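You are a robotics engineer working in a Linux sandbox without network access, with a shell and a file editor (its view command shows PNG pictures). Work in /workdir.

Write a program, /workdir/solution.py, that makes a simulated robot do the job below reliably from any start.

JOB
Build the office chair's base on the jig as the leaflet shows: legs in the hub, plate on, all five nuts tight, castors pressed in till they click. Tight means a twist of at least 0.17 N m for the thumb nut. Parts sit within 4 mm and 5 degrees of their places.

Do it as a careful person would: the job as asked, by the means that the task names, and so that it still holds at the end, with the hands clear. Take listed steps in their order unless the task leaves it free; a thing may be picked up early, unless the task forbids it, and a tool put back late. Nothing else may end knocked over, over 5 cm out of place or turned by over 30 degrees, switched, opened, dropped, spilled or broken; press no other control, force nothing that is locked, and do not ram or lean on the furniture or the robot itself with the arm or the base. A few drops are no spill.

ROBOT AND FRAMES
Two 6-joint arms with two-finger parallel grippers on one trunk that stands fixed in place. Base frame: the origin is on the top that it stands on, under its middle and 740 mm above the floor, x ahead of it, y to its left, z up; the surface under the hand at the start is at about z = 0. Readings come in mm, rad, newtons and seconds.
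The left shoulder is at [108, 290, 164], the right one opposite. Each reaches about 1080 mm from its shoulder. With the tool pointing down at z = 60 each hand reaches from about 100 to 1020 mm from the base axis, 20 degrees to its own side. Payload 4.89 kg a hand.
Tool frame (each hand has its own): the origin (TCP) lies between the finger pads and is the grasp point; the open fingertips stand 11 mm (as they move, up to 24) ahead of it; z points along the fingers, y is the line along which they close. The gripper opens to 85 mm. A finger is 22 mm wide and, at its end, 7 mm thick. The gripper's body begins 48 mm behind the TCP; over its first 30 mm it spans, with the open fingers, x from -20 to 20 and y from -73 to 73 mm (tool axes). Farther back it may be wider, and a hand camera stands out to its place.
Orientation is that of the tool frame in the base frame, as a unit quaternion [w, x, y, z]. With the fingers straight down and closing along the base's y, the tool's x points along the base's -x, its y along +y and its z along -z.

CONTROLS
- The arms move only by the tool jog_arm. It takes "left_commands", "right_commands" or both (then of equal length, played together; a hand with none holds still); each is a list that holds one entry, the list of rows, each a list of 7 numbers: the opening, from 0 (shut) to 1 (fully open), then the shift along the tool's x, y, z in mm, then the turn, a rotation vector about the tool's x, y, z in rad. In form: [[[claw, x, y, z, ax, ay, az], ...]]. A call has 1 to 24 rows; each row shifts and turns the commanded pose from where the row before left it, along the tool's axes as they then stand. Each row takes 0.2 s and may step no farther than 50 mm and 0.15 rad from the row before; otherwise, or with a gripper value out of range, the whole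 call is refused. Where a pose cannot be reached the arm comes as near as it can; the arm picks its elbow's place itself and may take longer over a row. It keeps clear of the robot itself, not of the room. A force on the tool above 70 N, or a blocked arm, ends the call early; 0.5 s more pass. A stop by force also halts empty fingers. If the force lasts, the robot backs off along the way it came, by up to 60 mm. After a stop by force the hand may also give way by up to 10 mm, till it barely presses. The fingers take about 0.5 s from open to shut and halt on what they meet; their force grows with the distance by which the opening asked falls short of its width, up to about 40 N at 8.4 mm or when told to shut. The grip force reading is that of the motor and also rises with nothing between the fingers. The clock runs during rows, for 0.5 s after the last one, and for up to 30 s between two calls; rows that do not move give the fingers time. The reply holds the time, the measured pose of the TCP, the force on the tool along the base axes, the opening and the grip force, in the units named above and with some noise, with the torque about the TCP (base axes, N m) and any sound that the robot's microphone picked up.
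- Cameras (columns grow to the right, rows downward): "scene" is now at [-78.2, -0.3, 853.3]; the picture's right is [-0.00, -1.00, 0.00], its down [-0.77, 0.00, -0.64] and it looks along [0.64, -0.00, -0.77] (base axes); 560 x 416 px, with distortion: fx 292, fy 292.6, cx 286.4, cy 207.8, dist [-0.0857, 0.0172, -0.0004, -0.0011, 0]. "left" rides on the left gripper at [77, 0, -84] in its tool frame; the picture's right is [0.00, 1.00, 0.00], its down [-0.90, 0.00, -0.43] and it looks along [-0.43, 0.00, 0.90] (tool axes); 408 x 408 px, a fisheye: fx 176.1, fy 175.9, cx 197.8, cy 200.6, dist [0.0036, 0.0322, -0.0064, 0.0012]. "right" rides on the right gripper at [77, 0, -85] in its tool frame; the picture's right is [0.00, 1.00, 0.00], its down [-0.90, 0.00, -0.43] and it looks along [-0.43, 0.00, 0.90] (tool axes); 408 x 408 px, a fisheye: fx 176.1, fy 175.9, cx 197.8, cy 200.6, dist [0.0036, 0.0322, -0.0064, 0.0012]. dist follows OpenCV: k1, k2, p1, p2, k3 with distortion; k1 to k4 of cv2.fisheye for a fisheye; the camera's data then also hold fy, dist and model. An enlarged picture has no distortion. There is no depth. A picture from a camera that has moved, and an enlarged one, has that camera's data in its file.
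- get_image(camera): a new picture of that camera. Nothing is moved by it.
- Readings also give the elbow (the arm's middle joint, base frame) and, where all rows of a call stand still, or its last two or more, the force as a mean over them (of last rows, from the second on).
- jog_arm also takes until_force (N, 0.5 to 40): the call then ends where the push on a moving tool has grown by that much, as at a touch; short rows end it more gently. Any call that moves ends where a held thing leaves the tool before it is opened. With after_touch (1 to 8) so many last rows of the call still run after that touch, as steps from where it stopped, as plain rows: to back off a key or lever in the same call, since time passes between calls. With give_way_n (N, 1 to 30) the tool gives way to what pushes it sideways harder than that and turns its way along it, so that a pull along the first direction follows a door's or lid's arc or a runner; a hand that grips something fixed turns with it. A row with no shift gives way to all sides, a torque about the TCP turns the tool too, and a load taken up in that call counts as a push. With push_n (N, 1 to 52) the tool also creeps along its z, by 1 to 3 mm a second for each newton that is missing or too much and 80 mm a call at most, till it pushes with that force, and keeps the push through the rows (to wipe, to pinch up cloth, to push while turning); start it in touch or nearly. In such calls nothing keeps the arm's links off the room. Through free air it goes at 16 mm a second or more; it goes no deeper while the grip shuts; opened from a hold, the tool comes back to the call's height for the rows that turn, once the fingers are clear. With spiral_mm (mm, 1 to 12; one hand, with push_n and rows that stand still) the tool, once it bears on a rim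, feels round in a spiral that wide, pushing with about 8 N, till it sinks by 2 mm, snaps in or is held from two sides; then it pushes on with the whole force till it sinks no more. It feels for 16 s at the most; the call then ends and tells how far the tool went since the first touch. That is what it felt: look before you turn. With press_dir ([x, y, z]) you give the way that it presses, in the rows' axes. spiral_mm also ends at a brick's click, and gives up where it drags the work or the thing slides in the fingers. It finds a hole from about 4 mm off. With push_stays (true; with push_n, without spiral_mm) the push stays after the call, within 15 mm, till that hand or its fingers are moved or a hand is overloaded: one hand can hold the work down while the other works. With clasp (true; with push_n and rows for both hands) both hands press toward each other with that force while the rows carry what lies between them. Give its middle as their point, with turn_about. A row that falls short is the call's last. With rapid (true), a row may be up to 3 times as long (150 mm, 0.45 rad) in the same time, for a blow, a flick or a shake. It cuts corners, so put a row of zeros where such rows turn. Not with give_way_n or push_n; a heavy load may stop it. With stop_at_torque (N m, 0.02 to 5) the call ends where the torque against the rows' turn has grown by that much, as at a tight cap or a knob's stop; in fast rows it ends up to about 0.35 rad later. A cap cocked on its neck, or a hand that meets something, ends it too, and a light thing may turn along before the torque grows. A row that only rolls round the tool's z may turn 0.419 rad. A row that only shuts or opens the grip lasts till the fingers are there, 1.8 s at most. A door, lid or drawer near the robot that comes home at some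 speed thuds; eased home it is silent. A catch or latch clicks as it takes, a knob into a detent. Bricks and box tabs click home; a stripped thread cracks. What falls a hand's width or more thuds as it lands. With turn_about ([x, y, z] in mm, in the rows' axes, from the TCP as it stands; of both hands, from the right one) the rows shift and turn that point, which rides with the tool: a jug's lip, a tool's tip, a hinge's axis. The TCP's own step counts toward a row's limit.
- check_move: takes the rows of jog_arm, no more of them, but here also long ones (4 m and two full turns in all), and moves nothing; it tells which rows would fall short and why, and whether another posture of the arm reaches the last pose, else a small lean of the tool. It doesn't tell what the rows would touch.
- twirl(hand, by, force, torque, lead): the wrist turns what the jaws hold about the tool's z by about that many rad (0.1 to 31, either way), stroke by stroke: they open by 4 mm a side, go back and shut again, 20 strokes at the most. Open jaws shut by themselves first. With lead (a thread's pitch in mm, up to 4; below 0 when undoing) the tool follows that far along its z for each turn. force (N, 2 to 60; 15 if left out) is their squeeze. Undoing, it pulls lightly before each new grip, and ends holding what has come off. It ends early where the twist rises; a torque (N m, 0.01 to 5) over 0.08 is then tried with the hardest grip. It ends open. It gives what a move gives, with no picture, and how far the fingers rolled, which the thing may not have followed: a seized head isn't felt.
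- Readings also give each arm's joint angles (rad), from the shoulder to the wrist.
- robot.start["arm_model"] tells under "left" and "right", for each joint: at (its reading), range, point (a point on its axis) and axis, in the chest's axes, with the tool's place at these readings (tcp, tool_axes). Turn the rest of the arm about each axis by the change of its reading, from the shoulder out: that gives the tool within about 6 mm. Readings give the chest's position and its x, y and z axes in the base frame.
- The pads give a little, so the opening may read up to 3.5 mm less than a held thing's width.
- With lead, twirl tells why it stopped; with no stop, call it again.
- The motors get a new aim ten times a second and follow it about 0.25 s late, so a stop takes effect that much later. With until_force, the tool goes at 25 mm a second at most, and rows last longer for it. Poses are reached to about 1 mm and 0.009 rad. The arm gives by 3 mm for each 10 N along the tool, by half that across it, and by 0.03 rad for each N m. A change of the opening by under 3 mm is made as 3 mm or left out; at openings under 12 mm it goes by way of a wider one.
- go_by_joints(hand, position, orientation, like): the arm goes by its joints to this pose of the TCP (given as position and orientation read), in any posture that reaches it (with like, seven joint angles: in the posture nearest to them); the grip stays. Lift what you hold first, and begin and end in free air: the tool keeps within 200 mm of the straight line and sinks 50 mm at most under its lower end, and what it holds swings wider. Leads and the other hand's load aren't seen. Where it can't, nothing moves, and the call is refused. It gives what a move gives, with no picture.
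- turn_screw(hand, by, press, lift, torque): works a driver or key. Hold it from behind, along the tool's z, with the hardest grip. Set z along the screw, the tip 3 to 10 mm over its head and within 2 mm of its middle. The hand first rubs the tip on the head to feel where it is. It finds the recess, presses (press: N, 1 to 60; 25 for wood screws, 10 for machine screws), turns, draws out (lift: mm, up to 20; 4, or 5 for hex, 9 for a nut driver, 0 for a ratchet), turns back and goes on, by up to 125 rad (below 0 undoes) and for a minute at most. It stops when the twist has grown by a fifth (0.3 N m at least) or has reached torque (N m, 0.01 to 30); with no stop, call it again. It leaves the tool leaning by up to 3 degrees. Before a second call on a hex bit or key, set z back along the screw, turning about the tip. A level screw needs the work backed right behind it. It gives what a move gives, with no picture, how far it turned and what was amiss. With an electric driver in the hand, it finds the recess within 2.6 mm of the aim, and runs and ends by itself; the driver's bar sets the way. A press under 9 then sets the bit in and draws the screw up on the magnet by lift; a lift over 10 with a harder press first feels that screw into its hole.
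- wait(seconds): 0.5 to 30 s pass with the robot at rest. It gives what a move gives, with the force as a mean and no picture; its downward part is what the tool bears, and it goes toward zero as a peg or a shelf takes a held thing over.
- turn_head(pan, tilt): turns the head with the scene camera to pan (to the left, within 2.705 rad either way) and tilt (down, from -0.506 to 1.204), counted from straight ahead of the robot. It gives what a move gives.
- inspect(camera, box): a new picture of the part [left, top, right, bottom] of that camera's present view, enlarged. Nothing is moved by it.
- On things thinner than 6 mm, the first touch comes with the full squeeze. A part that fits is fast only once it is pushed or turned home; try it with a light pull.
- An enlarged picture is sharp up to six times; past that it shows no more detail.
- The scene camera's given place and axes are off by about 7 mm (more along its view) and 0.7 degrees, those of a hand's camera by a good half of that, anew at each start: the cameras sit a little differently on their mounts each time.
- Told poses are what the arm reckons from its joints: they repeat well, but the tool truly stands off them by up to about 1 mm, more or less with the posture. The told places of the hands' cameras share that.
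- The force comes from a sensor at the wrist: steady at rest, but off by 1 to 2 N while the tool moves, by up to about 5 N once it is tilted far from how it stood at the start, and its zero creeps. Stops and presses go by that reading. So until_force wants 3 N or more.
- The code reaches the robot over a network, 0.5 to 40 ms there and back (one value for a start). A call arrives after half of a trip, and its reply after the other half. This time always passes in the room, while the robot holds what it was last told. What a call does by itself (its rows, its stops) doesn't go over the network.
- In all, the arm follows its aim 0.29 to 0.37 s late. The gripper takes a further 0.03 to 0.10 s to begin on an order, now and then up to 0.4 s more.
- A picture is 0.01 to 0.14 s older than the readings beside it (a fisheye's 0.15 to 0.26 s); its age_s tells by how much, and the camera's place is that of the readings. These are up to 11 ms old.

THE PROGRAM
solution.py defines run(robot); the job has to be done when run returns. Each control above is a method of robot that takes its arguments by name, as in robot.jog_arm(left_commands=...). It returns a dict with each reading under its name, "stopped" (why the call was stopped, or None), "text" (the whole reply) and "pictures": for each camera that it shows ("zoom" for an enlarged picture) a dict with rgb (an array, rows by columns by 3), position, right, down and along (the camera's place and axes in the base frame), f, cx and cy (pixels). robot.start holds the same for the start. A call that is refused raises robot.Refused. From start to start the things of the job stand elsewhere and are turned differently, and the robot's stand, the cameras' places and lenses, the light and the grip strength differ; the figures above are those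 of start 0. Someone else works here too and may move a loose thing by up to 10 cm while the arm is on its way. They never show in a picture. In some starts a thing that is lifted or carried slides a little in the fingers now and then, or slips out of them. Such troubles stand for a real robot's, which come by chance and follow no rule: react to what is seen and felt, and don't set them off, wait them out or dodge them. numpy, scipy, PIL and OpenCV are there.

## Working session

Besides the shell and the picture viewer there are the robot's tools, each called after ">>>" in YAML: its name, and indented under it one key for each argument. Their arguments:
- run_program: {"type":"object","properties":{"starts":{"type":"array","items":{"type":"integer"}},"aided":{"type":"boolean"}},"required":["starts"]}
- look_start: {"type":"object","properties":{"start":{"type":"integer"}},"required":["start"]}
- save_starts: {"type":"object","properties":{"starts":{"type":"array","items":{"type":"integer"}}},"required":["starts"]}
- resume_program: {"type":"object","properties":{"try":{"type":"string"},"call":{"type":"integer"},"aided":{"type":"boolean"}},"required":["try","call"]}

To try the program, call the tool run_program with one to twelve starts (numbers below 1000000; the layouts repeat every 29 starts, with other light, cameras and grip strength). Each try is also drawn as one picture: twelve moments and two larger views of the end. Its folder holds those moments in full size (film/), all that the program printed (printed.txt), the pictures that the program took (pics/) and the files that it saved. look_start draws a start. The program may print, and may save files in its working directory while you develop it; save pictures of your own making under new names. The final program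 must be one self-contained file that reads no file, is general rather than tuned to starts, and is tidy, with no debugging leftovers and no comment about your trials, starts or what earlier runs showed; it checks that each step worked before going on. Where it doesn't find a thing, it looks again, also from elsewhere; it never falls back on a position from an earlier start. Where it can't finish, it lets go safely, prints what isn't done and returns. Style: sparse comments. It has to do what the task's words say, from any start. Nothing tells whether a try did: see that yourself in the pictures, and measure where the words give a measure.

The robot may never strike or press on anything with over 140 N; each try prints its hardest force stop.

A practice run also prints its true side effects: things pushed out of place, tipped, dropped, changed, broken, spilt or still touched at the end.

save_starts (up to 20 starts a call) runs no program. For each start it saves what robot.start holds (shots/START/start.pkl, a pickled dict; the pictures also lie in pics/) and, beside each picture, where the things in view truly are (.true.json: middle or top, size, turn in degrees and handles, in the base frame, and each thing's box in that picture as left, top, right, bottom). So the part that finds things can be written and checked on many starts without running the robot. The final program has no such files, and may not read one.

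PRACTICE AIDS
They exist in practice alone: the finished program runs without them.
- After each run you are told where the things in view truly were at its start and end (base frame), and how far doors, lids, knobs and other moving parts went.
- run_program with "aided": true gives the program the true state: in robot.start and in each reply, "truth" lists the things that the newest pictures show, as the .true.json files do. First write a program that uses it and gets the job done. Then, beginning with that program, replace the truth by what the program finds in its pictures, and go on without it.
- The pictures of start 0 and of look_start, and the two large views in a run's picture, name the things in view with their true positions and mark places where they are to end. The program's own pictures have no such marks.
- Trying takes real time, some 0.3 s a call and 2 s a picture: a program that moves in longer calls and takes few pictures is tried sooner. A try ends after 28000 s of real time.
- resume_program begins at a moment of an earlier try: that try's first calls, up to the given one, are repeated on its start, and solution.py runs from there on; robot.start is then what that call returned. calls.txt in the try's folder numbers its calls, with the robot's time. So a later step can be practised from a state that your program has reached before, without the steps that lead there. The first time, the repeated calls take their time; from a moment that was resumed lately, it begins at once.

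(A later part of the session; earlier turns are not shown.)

```bash
cd /workdir/dev; cat src/f_bench.py src/g_grasps.py
```

```text
# ---------------------------------------------------------------- finding things

def resting(shape, up):
    """The pose in which a shape lies on the plane z = 0 with this side up, its centre over the origin."""
    pose = frame((0, 0, 0), Rotation.align_vectors([[0, 0, 1]], [up])[0].as_matrix())
    x, y, _ = carry(pose, shape.centre)
    return shift(-x, -y, -carry(pose, shape.corners)[:, 2].min()) @ pose


def about(point, *turns):
    return [shift(*point) @ pose @ shift(*np.negative(point)) for pose in itertools.chain(*turns)]


@dataclass(eq=False)
class Kind:
    """How a kind of part is looked for. It may lie with any of ups on top, and is laid down with the first steady ones."""
    name: str
    shape: Shape
    count: int
    colour: str
    area: float
    bridge: int
    ups: list
    steady: int
    headings: range
    lookalikes: list
    span: float
    step: float
    distance: float


LEGS = Kind("leg", LEG, count=5, colour="dark", area=3500, bridge=4, span=48, step=6, distance=260,
            ups=[(-0.168, 0, 0.986), (0.04, 1, 0), (0.04, -1, 0), (0.09, 0, -1)], steady=1, headings=range(0, 360, 4),
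            lookalikes=[shift(x) for x in range(-36, 37, 3)])
PLATES = Kind("clamp plate", PLATE, count=1, colour="brass", area=3500, bridge=4, span=40, step=4, distance=220,
              ups=[(0, 0, 1)], steady=1, headings=range(0, 72, 6), lookalikes=[turn("z", angle) for angle in range(-36, 36)])
NUTS = Kind("thumb nut", NUT, count=5, colour="red", area=120, bridge=1, span=12, step=1.5, distance=170,
            ups=[(0, 0, 1), (0, 0, -1), (1, 0, 0)], steady=3, headings=range(0, 360, 15),
            lookalikes=[turn("z", angle) for angle in range(-20, 25, 5)])
CASTORS = Kind("castor", CASTOR, count=5, colour="dark", area=900, bridge=7, span=28, step=4, distance=200,
               ups=[(0, 1, 0), (0, -1, 0), *circle((0, 0, 0), "y", 1, np.arange(0, 360, 30))[1]], steady=2, headings=range(0, 360, 15),
               lookalikes=about(AXLE, (turn("y", angle) @ turn("z", flip) for angle in range(0, 360, 4) for flip in (0, 180))))
KINDS = {kind.shape: kind for kind in (LEGS, PLATES, NUTS, CASTORS)}
TABLE = np.array([(-470, 290), (-620, 645)])
CELL = 2.5
SURE = 0.48


class Bench:
    """The robot's latest readings, and where everything is."""

    def __init__(self, robot):
        self.robot, self.reading, self.heard = robot, robot.start, ""
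        self.lenses = robot.start["pictures"]
        self.arms = self.left, self.right = Arm(self, "left"), Arm(self, "right")
        self.room, self.jig, self.hub, self.leaflet = (Thing(shape, np.eye(4)) for shape in (ROOM, JIG, HUB, LEAFLET))
        self.things = [self.room, self.jig, self.hub, self.leaflet, Thing(MAST, np.eye(4))]

    def call(self, control, **arguments):
        try:
            reply = getattr(self.robot, control)(**arguments)
        except self.robot.Refused as refusal:
            raise Trouble(f"{control} was refused: {refusal}") from refusal
        self.reading = {**self.reading, **reply}
        self.heard += str(reply.get("heard", ""))
        return reply

    def body(self):
        return np.vstack([arm.body() for arm in self.arms])

    def loose(self, kind=None):
        return [thing for thing in self.things if thing.loose and (kind is None or thing.shape is kind.shape)]

    def missing(self, kind):
        return kind.count - sum(thing.shape is kind.shape for thing in self.things)

    def around(self, thing=None):
        """What may hide the thing."""
        return [other for other in self.things if other is not thing and other.shape not in (ROOM, MAST)]

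    def set_hub(self, pose):
        self.hub.pose = shift(*pose[:2, 3], HUB_TOP) @ turn("z", heading(pose))
        self.jig.pose = self.room.pose = self.hub.pose @ shift(z=-HUB_TOP)

    def find_jig(self):
        pictures = [Picture(data, np.eye(4), self.body()) for data in self.lenses.values()]
        for _ in range(3):
            guesses = search(JIG, [shift(690) @ turn("z", angle) for angle in range(-32, 33, 8)], pictures, 240, 12, count=6)
            guesses = [fit(JIG, pose, pictures, (20, 20, 0.1, 0.1, 0.1, 8), (20, 12, 8)).pose @ shift(z=HUB_TOP) for pose in guesses]
            found = [fit(HUB, pose, [picture], (15, 15, 0.1, 0.1, 0.1, 3), (16, 10, 6)) for pose in guesses for picture in pictures]
            pose, share, _ = likeliest(found)
            if share > 0.55:
                self.set_hub(pose)
                return self.find_leaflet(pictures)
            pictures = [Picture(self.call("inspect", camera="scene", box=[110, 60, 450, 320])["pictures"]["zoom"], np.eye(4), self.body())]
            pictures += [arm.picture() for arm in self.arms]
        raise Trouble("the jig was not found")

    def find_leaflet(self, pictures):
        poses = [self.jig.pose @ shift(-260) @ turn("z", angle) for angle in range(-24, 25, 3)]
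        pose = search(LEAFLET, poses, pictures, 200, 10)[0]
        self.leaflet.pose = fit(LEAFLET, pose, pictures, (10, 10, 0.1, 0.1, 0.1, 2), (14, 10, 7)).pose

    def calibrate(self, arm):
        """Finds how the hand's camera sits on its mount, from views of the hub from all round."""
        top, pictures = self.hub.pose[:3, 3], []
        views = [(0, 0, roll, aside) for roll, aside in ((0, 0), (100, 50), (170, -40), (-100, 50), (0, -70), (0, 70))]
        views += [(side, 30, 0, 0) for side in (90, 180, 270)]
        poses = np.array([shift(*top) @ turn("z", side) @ turn("y", tilt) @ turn("z", roll - side) @ DOWN @ shift(-77, aside, -135)
                          for side, tilt, roll, aside in views])
        poses = poses[arm.clearance(poses, 85, self.things) > 12]
        if len(poses) < 4:
            raise Trouble(f"the {arm.side} camera cannot be brought over the hub")
        arm.claw, arm.mount, tops = 1.0, np.eye(4), []
        for pose in poses[np.argsort(arm.solve(poses)[0][:, 5])]:
            arm.travel(pose)
            picture = arm.picture(self.hub.pose[:3, 3], 100)
            guess = search(HUB, [self.hub.pose @ turn("z", angle) for angle in (-6, -3, 0, 3, 6)], [picture], 30, 3)[0]
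            seen = fit(HUB, guess, [picture], (5, 5, 4, 0.1, 0.1, 3)).pose
            if not pictures:
                self.set_hub(seen)
            pictures.append(picture)
            tops.append(carry(inv(picture.told), seen[:3, 3]))

        def misses(numbers):
            seen = [carry(picture.told @ twist(numbers[:6]), top) for picture, top in zip(pictures, tops)]
            return np.r_[np.ravel(seen - np.r_[numbers[6:], HUB_TOP]), numbers[:3] / 4, np.degrees(numbers[3:6]) / 0.5]

        numbers = least_squares(misses, np.r_[np.zeros(6), top[:2]], loss="soft_l1").x
        for picture in pictures:
            picture.mount = twist(numbers[:6])
        pose = frame((*numbers[6:], HUB_TOP), self.hub.pose[:3, :3])
        pose, share, _ = fit(HUB, pose, pictures, (8, 8, 0.3, 0.05, 0.05, 2), (4, 2.5, 1.5, 0.8, 0.8),
                             pivot=pose, mount_slack=(4, 4, 4, 0.5, 0.5, 0.5))
        if share < 0.6:
            raise Trouble(f"the {arm.side} camera does not show the hub clearly")
        arm.mount = pictures[0].mount
        self.set_hub(pose)

    def ground(self, points):
        """The height of what is fixed under each point."""
        heights = np.arange(0.0, 100)
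        columns = np.c_[np.repeat(points[:, :2], len(heights), axis=0), np.tile(heights, len(points)), np.zeros(len(heights) * len(points))]
        inside = gap(columns, [thing for thing in self.things if not thing.loose and thing.shape is not LEAFLET], 1.0) <= 0
        return (inside.reshape(len(points), -1) * heights).max(1)

    def recognise(self, kind, point, pictures, scenery):
        """The best fit of this kind of part near a point, in any way that it can lie."""
        grounds = self.ground(np.vstack([point, circle(point, "z", 0.7 * kind.shape.radius, np.arange(0, 360, 60))[0]]))
        rests = [resting(kind.shape, up) for up in kind.ups]
        poses = [shift(*point[:2], height) @ turn("z", angle) @ rest for height in np.unique(6 * np.round(grounds / 6))
                 for rest in rests for angle in kind.headings]
        slack = (5, 5, 5, 5, 5, 10) if len(pictures) > 1 else (5, 5, 0.04 * kind.shape.radius, 4, 4, 10)
        found = [fit(kind.shape, pose, pictures, slack, kind.step * np.array([1.5, 1, 0.5, 0.25]), scenery)
                 for pose in search(kind.shape, poses, pictures, kind.span, kind.step, scenery, count=6)]
        best = likeliest(found).pose
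        found += [fit(kind.shape, pose, pictures, slack, (2.5, 1.5, 1), scenery)
                  for pose in search(kind.shape, best @ np.array(kind.lookalikes), pictures, 1.5, 1.5, scenery)]
        return likeliest(found)

    def patches(self, picture):
        """A map of the table from one picture: its cells' places, which are in view, and their colours."""
        cells = box(*(np.arange(*ends, CELL) for ends in TABLE), [18]).reshape(len(np.arange(*TABLE[0], CELL)), -1, 3)
        cells = carry(self.jig.pose, cells)
        seen = unit(picture.eye - cells)[..., 2] > 0.55
        seen[seen] = picture.shows(cells[seen], [self.leaflet], skin=-12)
        seen = cv2.erode(seen.astype(np.uint8), np.ones((9, 9))) > 0
        image = sample(picture.smooth(1)[0], picture.project(cells)) ** 2 + 0.01
        bare = seen & (norm(cells[..., :2] - self.hub.pose[:2, 3], axis=2) > 270)
        red, green, blue = np.moveaxis(image / np.median(image[bare if bare.sum() > 500 else ...].reshape(-1, 3), axis=0), -1, 0)
        colours = {"red": red > 1.55 * green, "brass": (green > 1.5 * blue) & (red < 1.5 * green) & (green < 1.15),
                   "dark": (green < 0.66) & (red < 1.25 * green) & (blue > 0.75 * green)}
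        return cells, seen, {kind: seen & (cv2.morphologyEx((colours[kind.colour] & seen).astype(np.uint8), cv2.MORPH_CLOSE,
                                                            np.ones((kind.bridge,) * 2)) > 0) for kind in KINDS.values()}

    def survey(self, arm):
        """Brings the loose things up to date with what the hand's camera sees from where it is."""
        picture = arm.picture()
        cells, seen, colours = self.patches(picture)
        for thing in self.loose():
            near = seen & (norm(cells - thing.centre, axis=2) < 2 * thing.shape.radius)
            near[near] = thing.hides(cells[near], picture.eye, 1.5)
            near[near] = picture.shows(cells[near], self.around(thing))
            kind = KINDS[thing.shape]
            if thing is not arm.load and near.sum() * CELL ** 2 > kind.area and colours[kind][near].mean() < 0.5:
                if fit(thing.shape, thing.pose, [picture], (2, 2, 1, 1, 1, 2), (4, 3), self.around(thing)).share < SURE:
                    self.things.remove(thing)
        for kind in KINDS.values():
            tried = []
            while self.missing(kind) and len(tried) < 6:
                point = self.blob(kind, picture, cells, colours[kind], tried)
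                if point is None:
                    break
                pose, share, _ = self.recognise(kind, point, [arm.picture(point, kind.shape.radius + kind.span)], self.around())
                thing = Thing(kind.shape, pose, loose=True)
                if share > SURE and all(norm(thing.centre - other.centre) > 18 for other in self.around()):
                    self.things.append(thing)
                else:
                    tried.append(point)

    def blob(self, kind, picture, cells, mask, tried):
        """The middle of a patch of this kind's colour that nothing known accounts for."""
        mask = mask.copy()
        for thing in self.around():
            if thing.shape is HUB or thing.shape in KINDS and KINDS[thing.shape].colour == kind.colour:
                mask[mask] = ~thing.hides(cells[mask], picture.eye, -6)
        for point in tried:
            mask &= norm(cells - point, axis=2) > 0.8 * kind.span
        mask = cv2.morphologyEx(mask.astype(np.uint8), cv2.MORPH_OPEN, np.ones((3, 3) if kind is NUTS else (5, 5)))
        count, labels, stats, _ = cv2.connectedComponentsWithStats(mask)
        if count == 1 or stats[1:, cv2.CC_STAT_AREA].max() * CELL ** 2 < kind.area:
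            return None
        patch = cells[labels == 1 + np.argmax(stats[1:, cv2.CC_STAT_AREA])]
        point = patch[np.argmax(norm(patch - patch.mean(0), axis=1))]
        for reach in (1.8, 1.1, 0.9):
            point = patch[norm(patch - point, axis=1) < reach * kind.shape.radius].mean(0)
        return point


# ---------------------------------------------------------------- grasps and plans

REGRASP_COST = 6.0
FLATS = 48.0


@dataclass(eq=False)
class Grasp:
    pose: np.ndarray
    width: float
    cost: float


def pinches(contact, width, reach, tilt, cost=0.0, turned_cost=0.0):
    """The two grasps, half a turn apart, that close along the y of contact with the fingertips reach beyond it."""
    pose = contact @ turn("y", tilt) @ shift(z=reach - fingertip(width))
    return [Grasp(pose, width, cost), Grasp(pose @ turn("z", 180), width, cost + turned_cost)]


def leg_grasps():
    for x, z, width, cost in ((112, -11, 47.3, 0), (135, -8, 45.4, 1), (158, -5, 43.4, 3)):
        for tilt in range(-50, 60, 10):
            yield from pinches(shift(x, 0, z) @ DOWN, width, 10, tilt, cost + abs(tilt) / 25, turned_cost=2)


def plate_grasps():
    for angle, tilt in itertools.product(range(0, 180, 18), range(-48, 60, 12)):
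        reach = (5.7 - 11 * np.sin(np.radians(abs(tilt)))) / np.cos(np.radians(tilt))
        yield from pinches(turn("z", angle) @ shift(z=10) @ DOWN, 55, reach, tilt, abs(tilt) / 12)


def nut_grasps():
    for angle, tilt in itertools.product(np.arange(0, 180, 22.5), (0, -20, 20, -40, 40, -55, 55, -90, 90, -130, 130, 180)):
        cost = 0.5 * (tilt != 0) + 0.5 * (angle % 45 == 0)
        yield from pinches(turn("z", angle) @ shift(z=15) @ DOWN, 24, 8 if tilt == 0 else 3, tilt, cost)
    for angle, aside in itertools.product(range(0, 180, 15), (-5, 5)):
        yield from pinches(turn("z", angle) @ shift(aside, 0, 15) @ DOWN, 24, 1, 0, 4)


def castor_grasps():
    for tilt in range(-180, 180, 15):
        yield from pinches(shift(12, 0, 35) @ DOWN, FLATS, 14, tilt, turned_cost=1)
        yield from pinches(shift(20, 0, 29) @ turn("z", 90) @ DOWN, 57, 12, tilt, 1)
        for slope in (35, 55, 80):
            yield from pinches(shift(*AXLE) @ turn("y", slope) @ turn("z", 90) @ DOWN, 53.5, 12, tilt, 2.5)
    for tilt in (-55, -50):
        yield from pinches(shift(12, 0, 35) @ DOWN, FLATS, 14, tilt, turned_cost=1)
    for slope, tilt in itertools.product(range(0, 180, 15), (-90, 90)):
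        yield from pinches(shift(*AXLE) @ turn("y", slope) @ turn("z", 90) @ DOWN, 55, -8, tilt, 4)


def leaflet_grasps():
    for y, tilt in itertools.product(range(-160, 161, 40), (-30, 0, 30)):
        yield from pinches(shift(-152.5, y, 263) @ turn("y", -30.2) @ turn("z", 90) @ DOWN, 26, 25, tilt, abs(y) / 50 + abs(tilt) / 30)


def fitting(shape, grasps):
    """Those grasps in which the opened hand keeps clear of the part itself."""
    part = [Thing(shape, np.eye(4))]
    return [grasp for grasp in grasps if all(
        gap(placed(grasp.pose @ shift(z=-back), hand_balls(grasp.width + PLAY)), part).min() > 0.9 for back in (0, 12, 25))]


GRASPS = {shape: fitting(shape, grasps()) for shape, grasps in (
    (LEG, leg_grasps), (PLATE, plate_grasps), (NUT, nut_grasps), (CASTOR, castor_grasps), (LEAFLET, leaflet_grasps))}
Place = namedtuple("Place", "pose base cost", defaults=(None, 0.0))
Move = namedtuple("Move", "cost thing arm grasp place")


def without(things, unwanted):
    return [thing for thing in things if thing is not unwanted]


def awkwardness(arm, poses, grasps, things):
    """For each pose of a part and each grasp, the cost of taking it from there or of putting it there."""
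    tools = np.array(poses)[:, None] @ np.array([grasp.pose for grasp in grasps]).reshape(-1, 4, 4)
    slant = 180 - lean(tools)
    gaps = np.where(slant < 78, 8.0, -np.inf)
    widths = np.broadcast_to([grasp.width for grasp in grasps], gaps.shape)
    roll = np.zeros(gaps.shape)
    for back, up in ((0, 0), (BACK, 0), (0, BACK), (BACK / 2, 0), (0, BACK / 2)):
        for width in np.unique(widths):
            chosen = (widths == width) & (gaps > 0.5)
            if chosen.any():
                moved = shift(z=up) @ tools[chosen] @ shift(z=-back)
                gaps[chosen] = np.minimum(gaps[chosen], arm.clearance(moved, width + PLAY, things, most=8.0))
                roll[chosen] = np.maximum(roll[chosen], abs(arm.solve(moved)[0][:, 5]))
    return np.where((gaps > 0.5) & (roll < 2.96), (slant / 40) ** 2 + 10 / gaps.clip(0.5) - 1.25 + 8 * (roll - 2.55).clip(0), np.inf)


def plan(arms, things, parts, goals, stops, dislikes):
    """The first move of the cheapest way to get one of the parts to a goal; it may be taken anew at the stops."""
    grasps, places = GRASPS[parts[0].shape], goals + stops
    own = np.array([[grasp.cost + dislikes[arm, grasp] for grasp in grasps] for arm in arms])
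    take = own + [[awkwardness(arm, [part.pose], grasps, without(things, part))[0] for arm in arms] for part in parts]
    put = np.full((len(places), *own.shape), np.inf)
    for k, arm in enumerate(arms):
        useful = np.flatnonzero((take[:, k].min(0) < np.inf) | bool(stops and take.min() < np.inf))
        put[:, k, useful] = awkwardness(arm, [place.pose for place in places], [grasps[g] for g in useful],
                                        things if len(parts) > 1 else without(things, parts[0]))
    put += np.array([place.cost for place in places])[:, None, None]
    onward = np.r_[np.zeros(len(goals)), np.full(len(stops), np.inf)]
    for _ in range(3):
        in_hand = (put + onward[:, None, None]).min(0)
        onward[len(goals):] = (put[len(goals):] + own + in_hand).min((1, 2)) + REGRASP_COST
    costs = take[:, None] + put + onward[:, None, None]
    t, p, k, g = np.unravel_index(np.argmin(costs), costs.shape)
    return Move(costs[t, p, k, g], parts[t], arms[k], grasps[g], places[p])
```

```bash
cd /workdir/dev; cat src/h_job.py
```

```text
# ---------------------------------------------------------------- handling

# entry: the height over its seat at which a part first meets it; play: the height from which it may be let go;
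# focus, radius: what to look at while it is held
Joint = namedtuple("Joint", "entry play focus radius")
JOINTS = {LEG: Joint(39, 3.5, (60, 0, -15), 85), PLATE: Joint(10, 3.5, (0, 0, -5), 90),
          NUT: Joint(2, 5, (0, 0, 0), 50), CASTOR: Joint(22, 10, (8, 0, 10), 68)}
THREAD = 5.3
TORQUE = 0.26


def name(thing):
    return KINDS[thing.shape].name if thing.shape in KINDS else "leaflet"


def seated(shape, pose, goal):
    step = untwist(inv(goal) @ pose)
    return norm(step[:2]) < 3.5 and -7 < step[2] < JOINTS[shape].play and np.degrees(norm(step[3:])) < 9


class Hands:
    """Looks at, takes, fits and lets go of single things."""

    def __init__(self, robot):
        self.bench = Bench(robot)

    def look_at(self, point, distance):
        """Surveys the bench around a point with whichever camera gets there."""
        bench = self.bench
        for arm in bench.arms[::1 if point[1] > 0 else -1]:
            if arm.regard(point, distance):
                return bench.survey(arm)

    def study(self, arm, thing):
        """Measures a loose thing from two sides; tells whether it is still there."""
        bench, kind = self.bench, KINDS[thing.shape]
        arm = next((arm for arm in (arm, arm.other) if arm.regard(thing.centre, kind.distance)), None)
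        if arm is None:
            raise Trouble(f"no camera can be brought to the {kind.name}")
        bench.survey(arm)
        if thing not in bench.things:
            return False
        pictures = [arm.picture(thing.centre, thing.shape.radius + 12)]
        if arm.regard(thing.centre, kind.distance, 30, unlike=pictures[0].eye):
            pictures.append(arm.picture(thing.centre, thing.shape.radius + 12))
        scenery = bench.around(thing)
        thing.pose, share, _ = likeliest([fit(thing.shape, thing.pose, pictures, (5, 5, 3, 5, 5, 10), scenery=scenery),
                                          bench.recognise(kind, thing.centre, pictures, scenery)])
        if share < SURE:
            bench.things.remove(thing)
        elif thing.shape is CASTOR:
            self.stand_up(thing)
        return share >= SURE

    def stand_up(self, castor):
        """A castor whose axle is where a socket would hold it stands upright in that socket."""
        for fifth in FIFTHS:
            socket = self.bench.hub.pose @ fifth @ SOCKET
            pose = socket @ turn("z", heading(inv(socket) @ castor.pose))
            offset = carry(castor.pose, AXLE) - carry(pose, AXLE)
            if norm(offset) < 10 and lean(castor.pose) < 20:
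                castor.pose = shift(*offset) @ pose

    def glance(self, arm, thing, slack=(1.5, 1.5, 0.1, 0.3, 0.3, 1)):
        """Fits the thing to one picture; the slack is across and along the line of sight."""
        picture = arm.picture(thing.centre, thing.shape.radius + 8)
        sight = Rotation.align_vectors([unit(thing.centre - picture.eye)], [[0, 0, 1]])[0].as_matrix()
        return fit(thing.shape, thing.pose, [picture], slack, (3, 1.5, 0.8), self.bench.around(thing), frame(thing.centre, sight))

    def approach(self, arm, thing, grasp):
        """Brings the open fingers round the thing, after a last look at it."""
        arm.claw = (grasp.width + PLAY) / 85
        arm.travel(thing.pose @ grasp.pose @ shift(z=-BACK))
        if thing.shape in KINDS:
            pose, share, _ = self.glance(arm, thing)
            if share < SURE:
                raise Trouble(f"the {name(thing)} is no longer where it was")
            thing.pose = pose
        if arm.line(thing.pose @ grasp.pose, stride=5, rest=1, until_force=8):
            arm.back_off()
            raise Trouble(f"the fingers met something by the {name(thing)}")

    def take(self, arm, thing, grasp):
        self.approach(arm, thing, grasp)
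        arm.grip(0)
        arm.load, arm.hold, arm.grasp = thing, inv(grasp.pose), grasp
        if thing.shape in KINDS and abs(arm.width - grasp.width) > 5:
            arm.let_go()
            raise Trouble(f"the fingers did not close well on the {name(thing)}")

    def lift(self, arm):
        if arm.line(shift(z=BACK) @ arm.aim, stride=5, until_force=14) and arm.holding:
            thing = arm.let_go()
            raise Trouble(f"the {name(thing)} is caught")
        arm.check_load()

    def measure_hold(self, arm):
        """Finds how the part sits in the fingers, where it may have slid; gives the picture."""
        arm.check_load()
        thing, joint, tool = arm.load, JOINTS[arm.load.shape], arm.pose
        picture = arm.picture(carry(tool @ arm.hold, joint.focus), joint.radius)
        pads = tool @ shift(z=fingertip(arm.width) - 12)

        def fitted(pose):
            return fit(thing.shape, pose, [picture], (1.5, 0.4, 1.5, 1, thing.shape.radius / 50, 1.5), (3, 1.5, 0.8), pivot=pads)

        found = fitted(tool @ arm.hold)
        if found.share < 0.65:
            slid = [pads @ shift(x, 0, z) @ turn("y", angle) @ inv(pads) @ tool @ arm.hold
                    for x, z, angle in itertools.product(range(-12, 13, 3), range(-9, 16, 3), range(-24, 25, 4))]
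            slid = likeliest(map(fitted, search(thing.shape, slid, [picture], 0, 2.5)))
            found = slid if slid.share > found.share + 0.12 else found
        if found.share < 0.4:
            raise Trouble(f"the {name(thing)} does not show clearly in the fingers")
        thing.pose, arm.hold = found.pose, inv(tool) @ found.pose
        return picture

    def hover(self, arm, place, height):
        """Holds the part over the place; gives the place as the hand's camera sees it."""
        for _ in range(3):
            before = arm.hold
            arm.travel(shift(z=height) @ place.pose @ inv(arm.hold))
            picture = self.measure_hold(arm)
            if np.max(np.divide(apart(before, arm.hold), (5, 6))) < 1:
                break
            grasp = Grasp(inv(arm.hold), arm.width, 0)
            if awkwardness(arm, [place.pose], [grasp], without(self.bench.things, arm.load)).min() == np.inf:
                raise Trouble(f"the {name(arm.load)} has slid too far in the fingers")
        base = place.base
        if base is None:
            return place.pose
        scenery = [thing for thing in self.bench.around() if thing.shape is not base.shape]
        pose, _, evidence = fit(base.shape, base.pose, [picture], (1.5, 1.5, 0.1, 0.05, 0.05, 0.3), (3, 1.5, 0.8), scenery,
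                                shift(*carry(place.pose, JOINTS[arm.load.shape].focus)))
        return pose @ inv(base.pose) @ place.pose if evidence > 15 else place.pose

    def set_down(self, arm, place):
        goal = self.hover(arm, place, 30) @ inv(arm.hold)
        arm.line(shift(z=-8) @ goal, stride=3, until_force=4)
        arm.let_go()

    def insert(self, arm, place):
        """Lowers the held part into its seat and feels for the way in where it bears on the rim."""
        entry, play, _, _ = JOINTS[arm.load.shape]

        def height():
            arm.check_load()
            return (inv(goal) @ arm.pose @ arm.hold)[2, 3]

        for _ in range(3):
            goal = self.hover(arm, place, entry + 16)
            arm.line(shift(z=entry + 5) @ goal @ inv(arm.hold), rest=1)
            arm.line(shift(z=-3) @ goal @ inv(arm.hold), stride=2.5 if entry > 5 else 1, until_force=5 if entry > 5 else 3)
            if height() > play and entry > play:
                arm.press(11, spiral_mm=4)
            if height() > play:
                self.measure_hold(arm)
            if height() <= play:
                return
            arm.line(shift(z=entry + 16 - height()) @ arm.aim, stride=5)
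        raise Trouble(f"the {name(arm.load)} does not go into its seat")

    def press_home(self, arm):
        """Presses the held castor ever harder, until it clicks or the fingers slip; tells whether it clicked."""
        self.bench.heard, heights = "", []
        for force in range(16, 53, 4):
            arm.press(force)
            heights.append(arm.pose[2, 3])
            clicked = "snap" in self.bench.heard or "click" in self.bench.heard
            if clicked or heights[-1] < heights[0] - 12:
                break
        arm.press(2)
        return clicked

    def twirl(self, arm, angle):
        """Turns the nut between the fingers until it resists or has made this angle; gives why it stopped."""
        rolled, stopped = 0.0, None
        while not stopped and rolled < abs(angle) - 1:
            reply = self.bench.call("twirl", hand=arm.side, by=float(np.sign(angle) * min(31, abs(angle) - rolled)),
                                    lead=float(np.sign(angle)), torque=TORQUE if angle > 0 else 2 * TORQUE)
            rolled, stopped = rolled + max(abs(reply.get("fingers rolled", 0)), 1), reply["stopped"]
        arm.aim = arm.pose
        arm.grip(24 + PLAY)
        arm.back_off()
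        return stopped or ""

    def tighten(self, nut, seat):
        """Runs the nut down its stud to the torque, and sees that it has come down on the plate."""
        bench = self.bench
        nut.pose = seat @ shift(z=np.clip((inv(seat) @ nut.pose)[2, 3], 0, THREAD)) @ turn("z", heading(inv(seat) @ nut.pose))
        grasps = [grasp for grasp in GRASPS[NUT] if lean(grasp.pose) > 179 and grasp.cost < 1]
        costs = [awkwardness(arm, [nut.pose], grasps, without(bench.things, nut))[0]
                 + norm(arm.solve(nut.pose @ np.array([grasp.pose for grasp in grasps]))[0] - arm.joints, axis=1) / 4
                 for arm in bench.arms]
        k, g = np.unravel_index(np.argmin(costs), np.shape(costs))
        if costs[k][g] == np.inf:
            raise Trouble("no hand gets straight over the thumb nut")
        arm = bench.arms[k]
        self.approach(arm, nut, grasps[g])
        above = nut.pose @ grasps[g].pose @ shift(z=-BACK)
        stopped = self.twirl(arm, 2 * np.pi * (THREAD + 2.5))
        arm.travel(above)
        picture = arm.picture(nut.centre, NUT.radius + 10)
        nut.pose, share, _ = likeliest([fit(NUT, nut.pose @ shift(z=-drop) @ turn("z", angle), [picture], (0.3, 0.3, 2, 0.5, 0.5, 8),
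                                            (2, 1.2, 0.8), bench.around(nut)) for drop in (0, 2.5, 5) for angle in (0, 15, 30)])
        if "torque" not in stopped or share < SURE:
            raise Trouble("the thumb nut did not come tight")
        if (inv(seat) @ nut.pose)[2, 3] > THREAD / 2:
            self.approach(arm, nut, min(grasps, key=lambda grasp: apart(nut.pose @ grasp.pose, above)[1]))
            self.twirl(arm, -2 * np.pi * (THREAD / 2 + 1))
            raise Trouble("the thumb nut stuck above the plate")

    def measure_leaflet(self):
        bench, pictures = self.bench, []
        for arm, y in ((bench.right, -80), (bench.left, 80)):
            if arm.regard(carry(bench.leaflet.pose, (50, y, 0)), 520):
                pictures.append(arm.picture())
        if pictures:
            bench.find_leaflet(pictures)

    def leaflet_move(self, goal):
        return plan(self.bench.arms, self.bench.things, [self.bench.leaflet], [Place(goal)], [], Counter())

    def slide_leaflet(self, goal):
        cost, leaflet, arm, grasp, _ = self.leaflet_move(goal)
        if cost == np.inf:
            raise Trouble("the leaflet is out of reach")
        self.take(arm, leaflet, grasp)
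        for pose in (shift(z=4) @ leaflet.pose, shift(z=4) @ goal, goal):
            if arm.line(pose @ grasp.pose, stride=5, until_force=8):
                break
        arm.let_go()
        self.measure_leaflet()
        if apart(leaflet.pose, goal)[0] > 15:
            raise Trouble("the leaflet did not slide to where it should")


# ---------------------------------------------------------------- the job

SWIVEL_COST = 40.0
ATTEMPTS = 7


class Job(Hands):
    def __init__(self, robot):
        super().__init__(robot)
        self.dislikes, self.move, self.leaflet_home = Counter(), None, None
        self.steps = [("finding the jig", self.get_bearings)]
        self.steps += [(f"leg {n}", self.fit_leg, FIFTHS[k]) for n, k in enumerate((1, 2, 0, 3, 4), 1)]
        self.steps += [("clamp plate", self.fit_plate)]
        self.steps += [(f"thumb nut {n}", self.fit_nut, FIFTHS[k]) for n, k in enumerate((0, 2, 4, 1, 3), 1)]
        self.steps += [(f"castor {n}", self.fit_castor, FIFTHS[k]) for n, k in enumerate((0, 4, 1, 3, 2), 1)]

    def get_bearings(self):
        bench = self.bench
        bench.find_jig()
        self.measure_leaflet()
        for arm in bench.arms:
            bench.calibrate(arm)
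        self.measure_leaflet()
        self.leaflet_home = bench.leaflet.pose
        for x, y in ((-20, 170), (-200, 380), (100, 400), (-30, -400)):
            self.look_at(carry(bench.jig.pose, (x, y, 0)), 380)
        self.look_for(*KINDS.values())

    def look_for(self, *kinds):
        """Goes over the table until no part of these kinds is missing."""
        bench = self.bench
        spots = list(carry(bench.jig.pose, box((-330, -90, 150), range(-480, 481, 240), [0])))
        point = carry(bench.jig.pose, (0, -400 if bench.missing(LEGS) else 400, 0))
        while spots and any(bench.missing(kind) for kind in kinds):
            spots.sort(key=lambda spot: -norm(spot - point))
            self.look_at(spots.pop(), 280)

    def fit_leg(self, fifth):
        self.mount(LEGS, [Place(self.bench.hub.pose @ fifth, self.bench.hub)]).loose = False

    def fit_plate(self):
        self.mount(PLATES, [Place(self.bench.hub.pose @ fifth, self.bench.hub) for fifth in FIFTHS]).loose = False

    def fit_nut(self, fifth):
        hub = self.bench.hub.pose
        seat = hub @ fifth @ STUD @ shift(z=3)
        nut = self.mount(NUTS, [Place(seat @ shift(z=THREAD) @ turn("z", angle), Thing(PLATE, hub)) for angle in range(0, 360, 15)])
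        self.tighten(nut, seat)
        nut.loose = False

    def fit_castor(self, fifth):
        """The wheels trail outward as the leaflet draws them, unless no arm can set them so."""
        bench, leg = self.bench, Thing(LEG, self.bench.hub.pose @ fifth)
        castor = self.mount(CASTORS, [Place(leg.pose @ SOCKET @ turn("z", angle), leg, SWIVEL_COST * (angle != 0))
                                      for angle in range(0, 360, 30)])
        # A grip on the wheels' flat faces squares the castor up, and it presses hardest.
        others = Counter({(arm, grasp): 10 for arm in bench.arms for grasp in GRASPS[CASTOR] if grasp.width != FLATS})
        seat = Place(castor.pose)
        self.move = cost, _, arm, grasp, _ = plan(bench.arms, bench.things, [castor], [seat], [], self.dislikes + others)
        if cost == np.inf:
            raise Trouble("no hand gets at the castor to press it")
        self.take(arm, castor, grasp)
        clicked = self.press_home(arm)
        arm.let_go()
        castor.pose, castor.loose = seat.pose, not clicked
        if not clicked:
            self.dislikes += others
            raise Trouble("the castor did not click")

    def mount(self, kind, goals):
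        """Brings a part of this kind to one of the goals, by as many moves as that takes."""
        for _ in range(10):
            move = self.next_move(kind, goals)
            if move is None:
                continue
            _, thing, arm, grasp, place = self.move = move
            final = any(place is goal for goal in goals)
            if final and seated(kind.shape, thing.pose, place.pose):
                thing.pose = place.pose
                return thing
            self.take(arm, thing, grasp)
            self.lift(arm)
            if place.base is None:
                self.set_down(arm, place)
                continue
            self.insert(arm, place)
            arm.let_go()
            thing.pose = place.pose
            if final:
                pose, share, _ = self.glance(arm, thing, (3, 3, 1.5, 1.5, 1.5, 20 if kind is NUTS else 3))
                if share < SURE or not any(seated(kind.shape, pose, goal.pose) for goal in goals):
                    raise Trouble(f"the {kind.name} does not lie in its seat")
                return thing
        raise Trouble(f"no {kind.name} could be brought to its seat")

    def next_move(self, kind, goals):
        """A move of a freshly measured part; None where the bench had to be changed or seen anew first."""
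        bench, future = self.bench, Thing(kind.shape, goals[0].pose)
        hindering = [thing for thing in bench.loose() if self.crowds(thing, future)]
        hindering += [thing for thing in bench.loose() if thing not in hindering and self.shuts_in(thing, future)]
        parts = [thing for thing in hindering if thing.shape is kind.shape][:1] or bench.loose(kind)
        if not parts:
            self.look_for(kind)
            if not bench.loose(kind):
                raise Trouble(f"a {kind.name} is missing")
            return None
        for thing in hindering:
            if thing not in parts:
                return self.put_aside(thing)
        move = self.best_move(bench.things, parts, goals)
        if move.cost > 2.5 * REGRASP_COST and self.make_room(move, parts, goals):
            return None
        if move.cost == np.inf:
            for thing in parts:
                self.study(bench.left if thing.centre[1] > 0 else bench.right, thing)
            raise Trouble(f"there is no way to take a {kind.name} to its seat")
        if not self.study(move.arm, move.thing):
            return None
        there = [goal for goal in goals if seated(kind.shape, move.thing.pose, goal.pose) and goal.cost < move.cost + 1]
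        move = self.best_move(bench.things, [move.thing], there or goals)
        return move if move.cost < np.inf else None

    def best_move(self, things, parts, goals):
        move = plan(self.bench.arms, things, parts, goals, [], self.dislikes)
        if move.cost < REGRASP_COST + 2:
            return move
        stops = self.open_places(parts[0], on_board=parts[0].shape is NUT) + self.free_sockets(parts)
        return plan(self.bench.arms, things, parts, goals, stops, self.dislikes)

    def crowds(self, thing, other):
        return gap(placed(thing.pose, thing.shape.skin()), [other]).min() < 6

    def shuts_in(self, thing, other):
        """Whether the thing would be much harder to take with the other beside it."""
        if gap(placed(thing.pose, thing.shape.skin()), [other], 130).min() > 120:
            return False
        grasps, fixed = GRASPS[thing.shape], [each for each in self.bench.things if not each.loose]
        now, later = (min(np.min(awkwardness(arm, [thing.pose], grasps, things) + [grasp.cost for grasp in grasps])
                          for arm in self.bench.arms) for things in (fixed, [*fixed, other]))
        return later > max(now + 3, 6)

    def open_places(self, thing, at_need=None, on_board=False):
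        """Ways to lay the thing steadily, or at need with this side up, on the open table or on the board between the legs."""
        bench, radius = self.bench, thing.shape.radius
        things = bench.around(thing) + [Thing(LEG, bench.hub.pose @ fifth) for fifth in FIFTHS]
        points = carry(bench.jig.pose, box(np.arange(radius - 195, 265 - radius, 25), np.arange(radius - 560, 610 - radius, 25), [0]))
        room = np.min([gap(np.c_[points + (0, 0, z), 0 * points[:, 0]], things, radius + 70) for z in (6, 40, 75)], axis=0) - radius
        spots = []
        for k in np.argsort(norm(points - thing.centre, axis=1) / 15 - room):
            if len(spots) < 3 and room[k] > 10 and all(norm(points[k] - spot) > 180 for spot in spots):
                spots.append(points[k])
        for fifth in FIFTHS * on_board:
            point = carry(bench.jig.pose @ fifth, (-170, 0, 12))
            if all(norm(other.centre - point) > other.shape.radius + radius + 20 for other in without(bench.loose(), thing)):
                spots.append(point)
        kind = KINDS[thing.shape]
        ups = [(up, 0) for up in kind.ups[:kind.steady]] + ([] if at_need is None else [(at_need, 8)])
        return [Place(shift(*spot) @ turn("z", angle) @ resting(thing.shape, up), cost=0.3 * rank + cost)
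                for rank, spot in enumerate(spots) for up, cost in ups for angle in range(0, 360, 60)]

    def free_sockets(self, parts):
        bench = self.bench
        taken = [thing.pose[:3, 3] for thing in bench.things if thing.shape is CASTOR and [thing] != parts]
        legs = [Thing(LEG, bench.hub.pose @ fifth) for fifth in FIFTHS if parts[0].shape is CASTOR]
        return [Place(leg.pose @ SOCKET @ turn("z", angle), leg) for leg in legs for angle in range(0, 360, 45)
                if all(norm(point - (leg.pose @ SOCKET)[:3, 3]) > 30 for point in taken)]

    def put_aside(self, thing):
        bench = self.bench
        if not self.study(bench.left if thing.centre[1] > 0 else bench.right, thing):
            return
        places = self.open_places(thing, thing.pose[2, :3])
        move = plan(bench.arms, bench.things, [thing], places, [], self.dislikes) if places else None
        if move is None or move.cost == np.inf:
            raise Trouble(f"a {name(thing)} lies in the way and cannot be taken")
        self.move = move
        self.take(move.arm, thing, move.grasp)
        self.lift(move.arm)
        self.set_down(move.arm, move.place)

    def in_the_way(self, goal):
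        """The things that the leaflet would run into if it were slid to the goal."""
        leaflet = self.bench.leaflet
        swept = placed(between(leaflet.pose, goal, np.linspace(0, 1, 12)), np.c_[LEAFLET.edges[:, :3], 0 * LEAFLET.edges[:, 0]])
        return [thing for thing in self.bench.around(leaflet)
                if gap(swept.reshape(-1, 4), [thing]).min() < min(5, gap(swept[0], [thing]).min() - 1)]

    def move_leaflet(self, goal):
        for thing in self.in_the_way(goal):
            if thing in self.bench.loose():
                self.put_aside(thing)
        self.slide_leaflet(goal)

    def make_room(self, move, parts, goals):
        """Slides the leaflet aside or moves a neighbour away where that makes the job much easier."""
        bench = self.bench
        others = without(bench.things, bench.leaflet)
        least, best, best_pose = self.best_move(others, parts, goals).cost, move.cost - REGRASP_COST, None
        for x, y in sorted(itertools.product((0, -25), range(-200, 201, 40)), key=lambda step: abs(step[1]) - 9 * step[0]):
            if best < least + 2 or least == np.inf or x and best_pose is not None:
                break
            pose = shift(*bench.jig.pose[:3, :2] @ (x, y)) @ self.leaflet_home
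            met = self.in_the_way(pose)
            if all(thing.loose for thing in met) and self.leaflet_move(pose).cost < np.inf:
                cost = self.best_move([*others, Thing(LEAFLET, pose)], parts, goals).cost + 3 * len(met)
                if cost < best - 1:
                    best, best_pose = cost, pose
        if best_pose is not None:
            self.move_leaflet(best_pose)
            return True
        if move.cost == np.inf:
            points = np.array([goals[0].pose[:3, 3], *(part.centre for part in parts)])
            neighbours = [thing for thing in bench.loose() if thing not in parts]
            for thing in sorted(neighbours, key=lambda thing: norm(points - thing.centre, axis=1).min())[:4]:
                if self.best_move(without(bench.things, thing), parts, goals).cost < np.inf:
                    self.put_aside(thing)
                    return True
        return False

    def lay_down(self, arm):
        """Lays what the hand holds on an open place, or lowers it where it is if it gets to none."""
        places = self.open_places(arm.load, -arm.hold[2, :3])
        costs = awkwardness(arm, [place.pose for place in places], [Grasp(inv(arm.hold), arm.width, 0)],
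                            without(self.bench.things, arm.load))[:, 0] + [place.cost for place in places]
        with contextlib.suppress(Trouble):
            if costs.min() < np.inf:
                arm.travel(shift(z=35) @ places[np.argmin(costs)].pose @ inv(arm.hold))
        arm.line(shift(z=-arm.aim[2, 3]) @ arm.aim, stride=3, until_force=4)
        arm.let_go()

    def recover(self):
        """Empties the hands and looks again at where the trouble was."""
        bench, move, self.move = self.bench, self.move, None
        for arm in bench.arms:
            if arm.load is bench.leaflet:
                arm.let_go()
            elif arm.holding:
                self.lay_down(arm)
            elif arm.load is not None:
                bench.things.remove(arm.load)
                arm.load = None
        if move:
            self.dislikes[move.arm, move.grasp] += 2
            self.look_at(move.arm.pose[:3, 3] * (1, 1, 0), 300)

    def attempt(self, label, action, *arguments):
        for _ in range(ATTEMPTS):
            try:
                self.recover()
                action(*arguments)
                self.dislikes, self.move = Counter(), None
                return True
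            except Trouble as trouble:
                print(f"{label}: {trouble}")
        return False

    def tidy_up(self):
        bench = self.bench
        if self.leaflet_home is not None and apart(bench.leaflet.pose, self.leaflet_home)[0] > 15:
            self.move_leaflet(self.leaflet_home)
        for arm in bench.arms:
            arm.claw = 1.0
            arm.make_way()


def run(robot):
    job = Job(robot)
    steps = job.steps
    while steps and job.attempt(*steps[0]):
        steps.pop(0)
    if not job.attempt("tidying up", job.tidy_up):
        steps.append(("tidying up",))
    print("Not done: " + ", ".join(step[0] for step in steps) if steps else "The base is built.")
```

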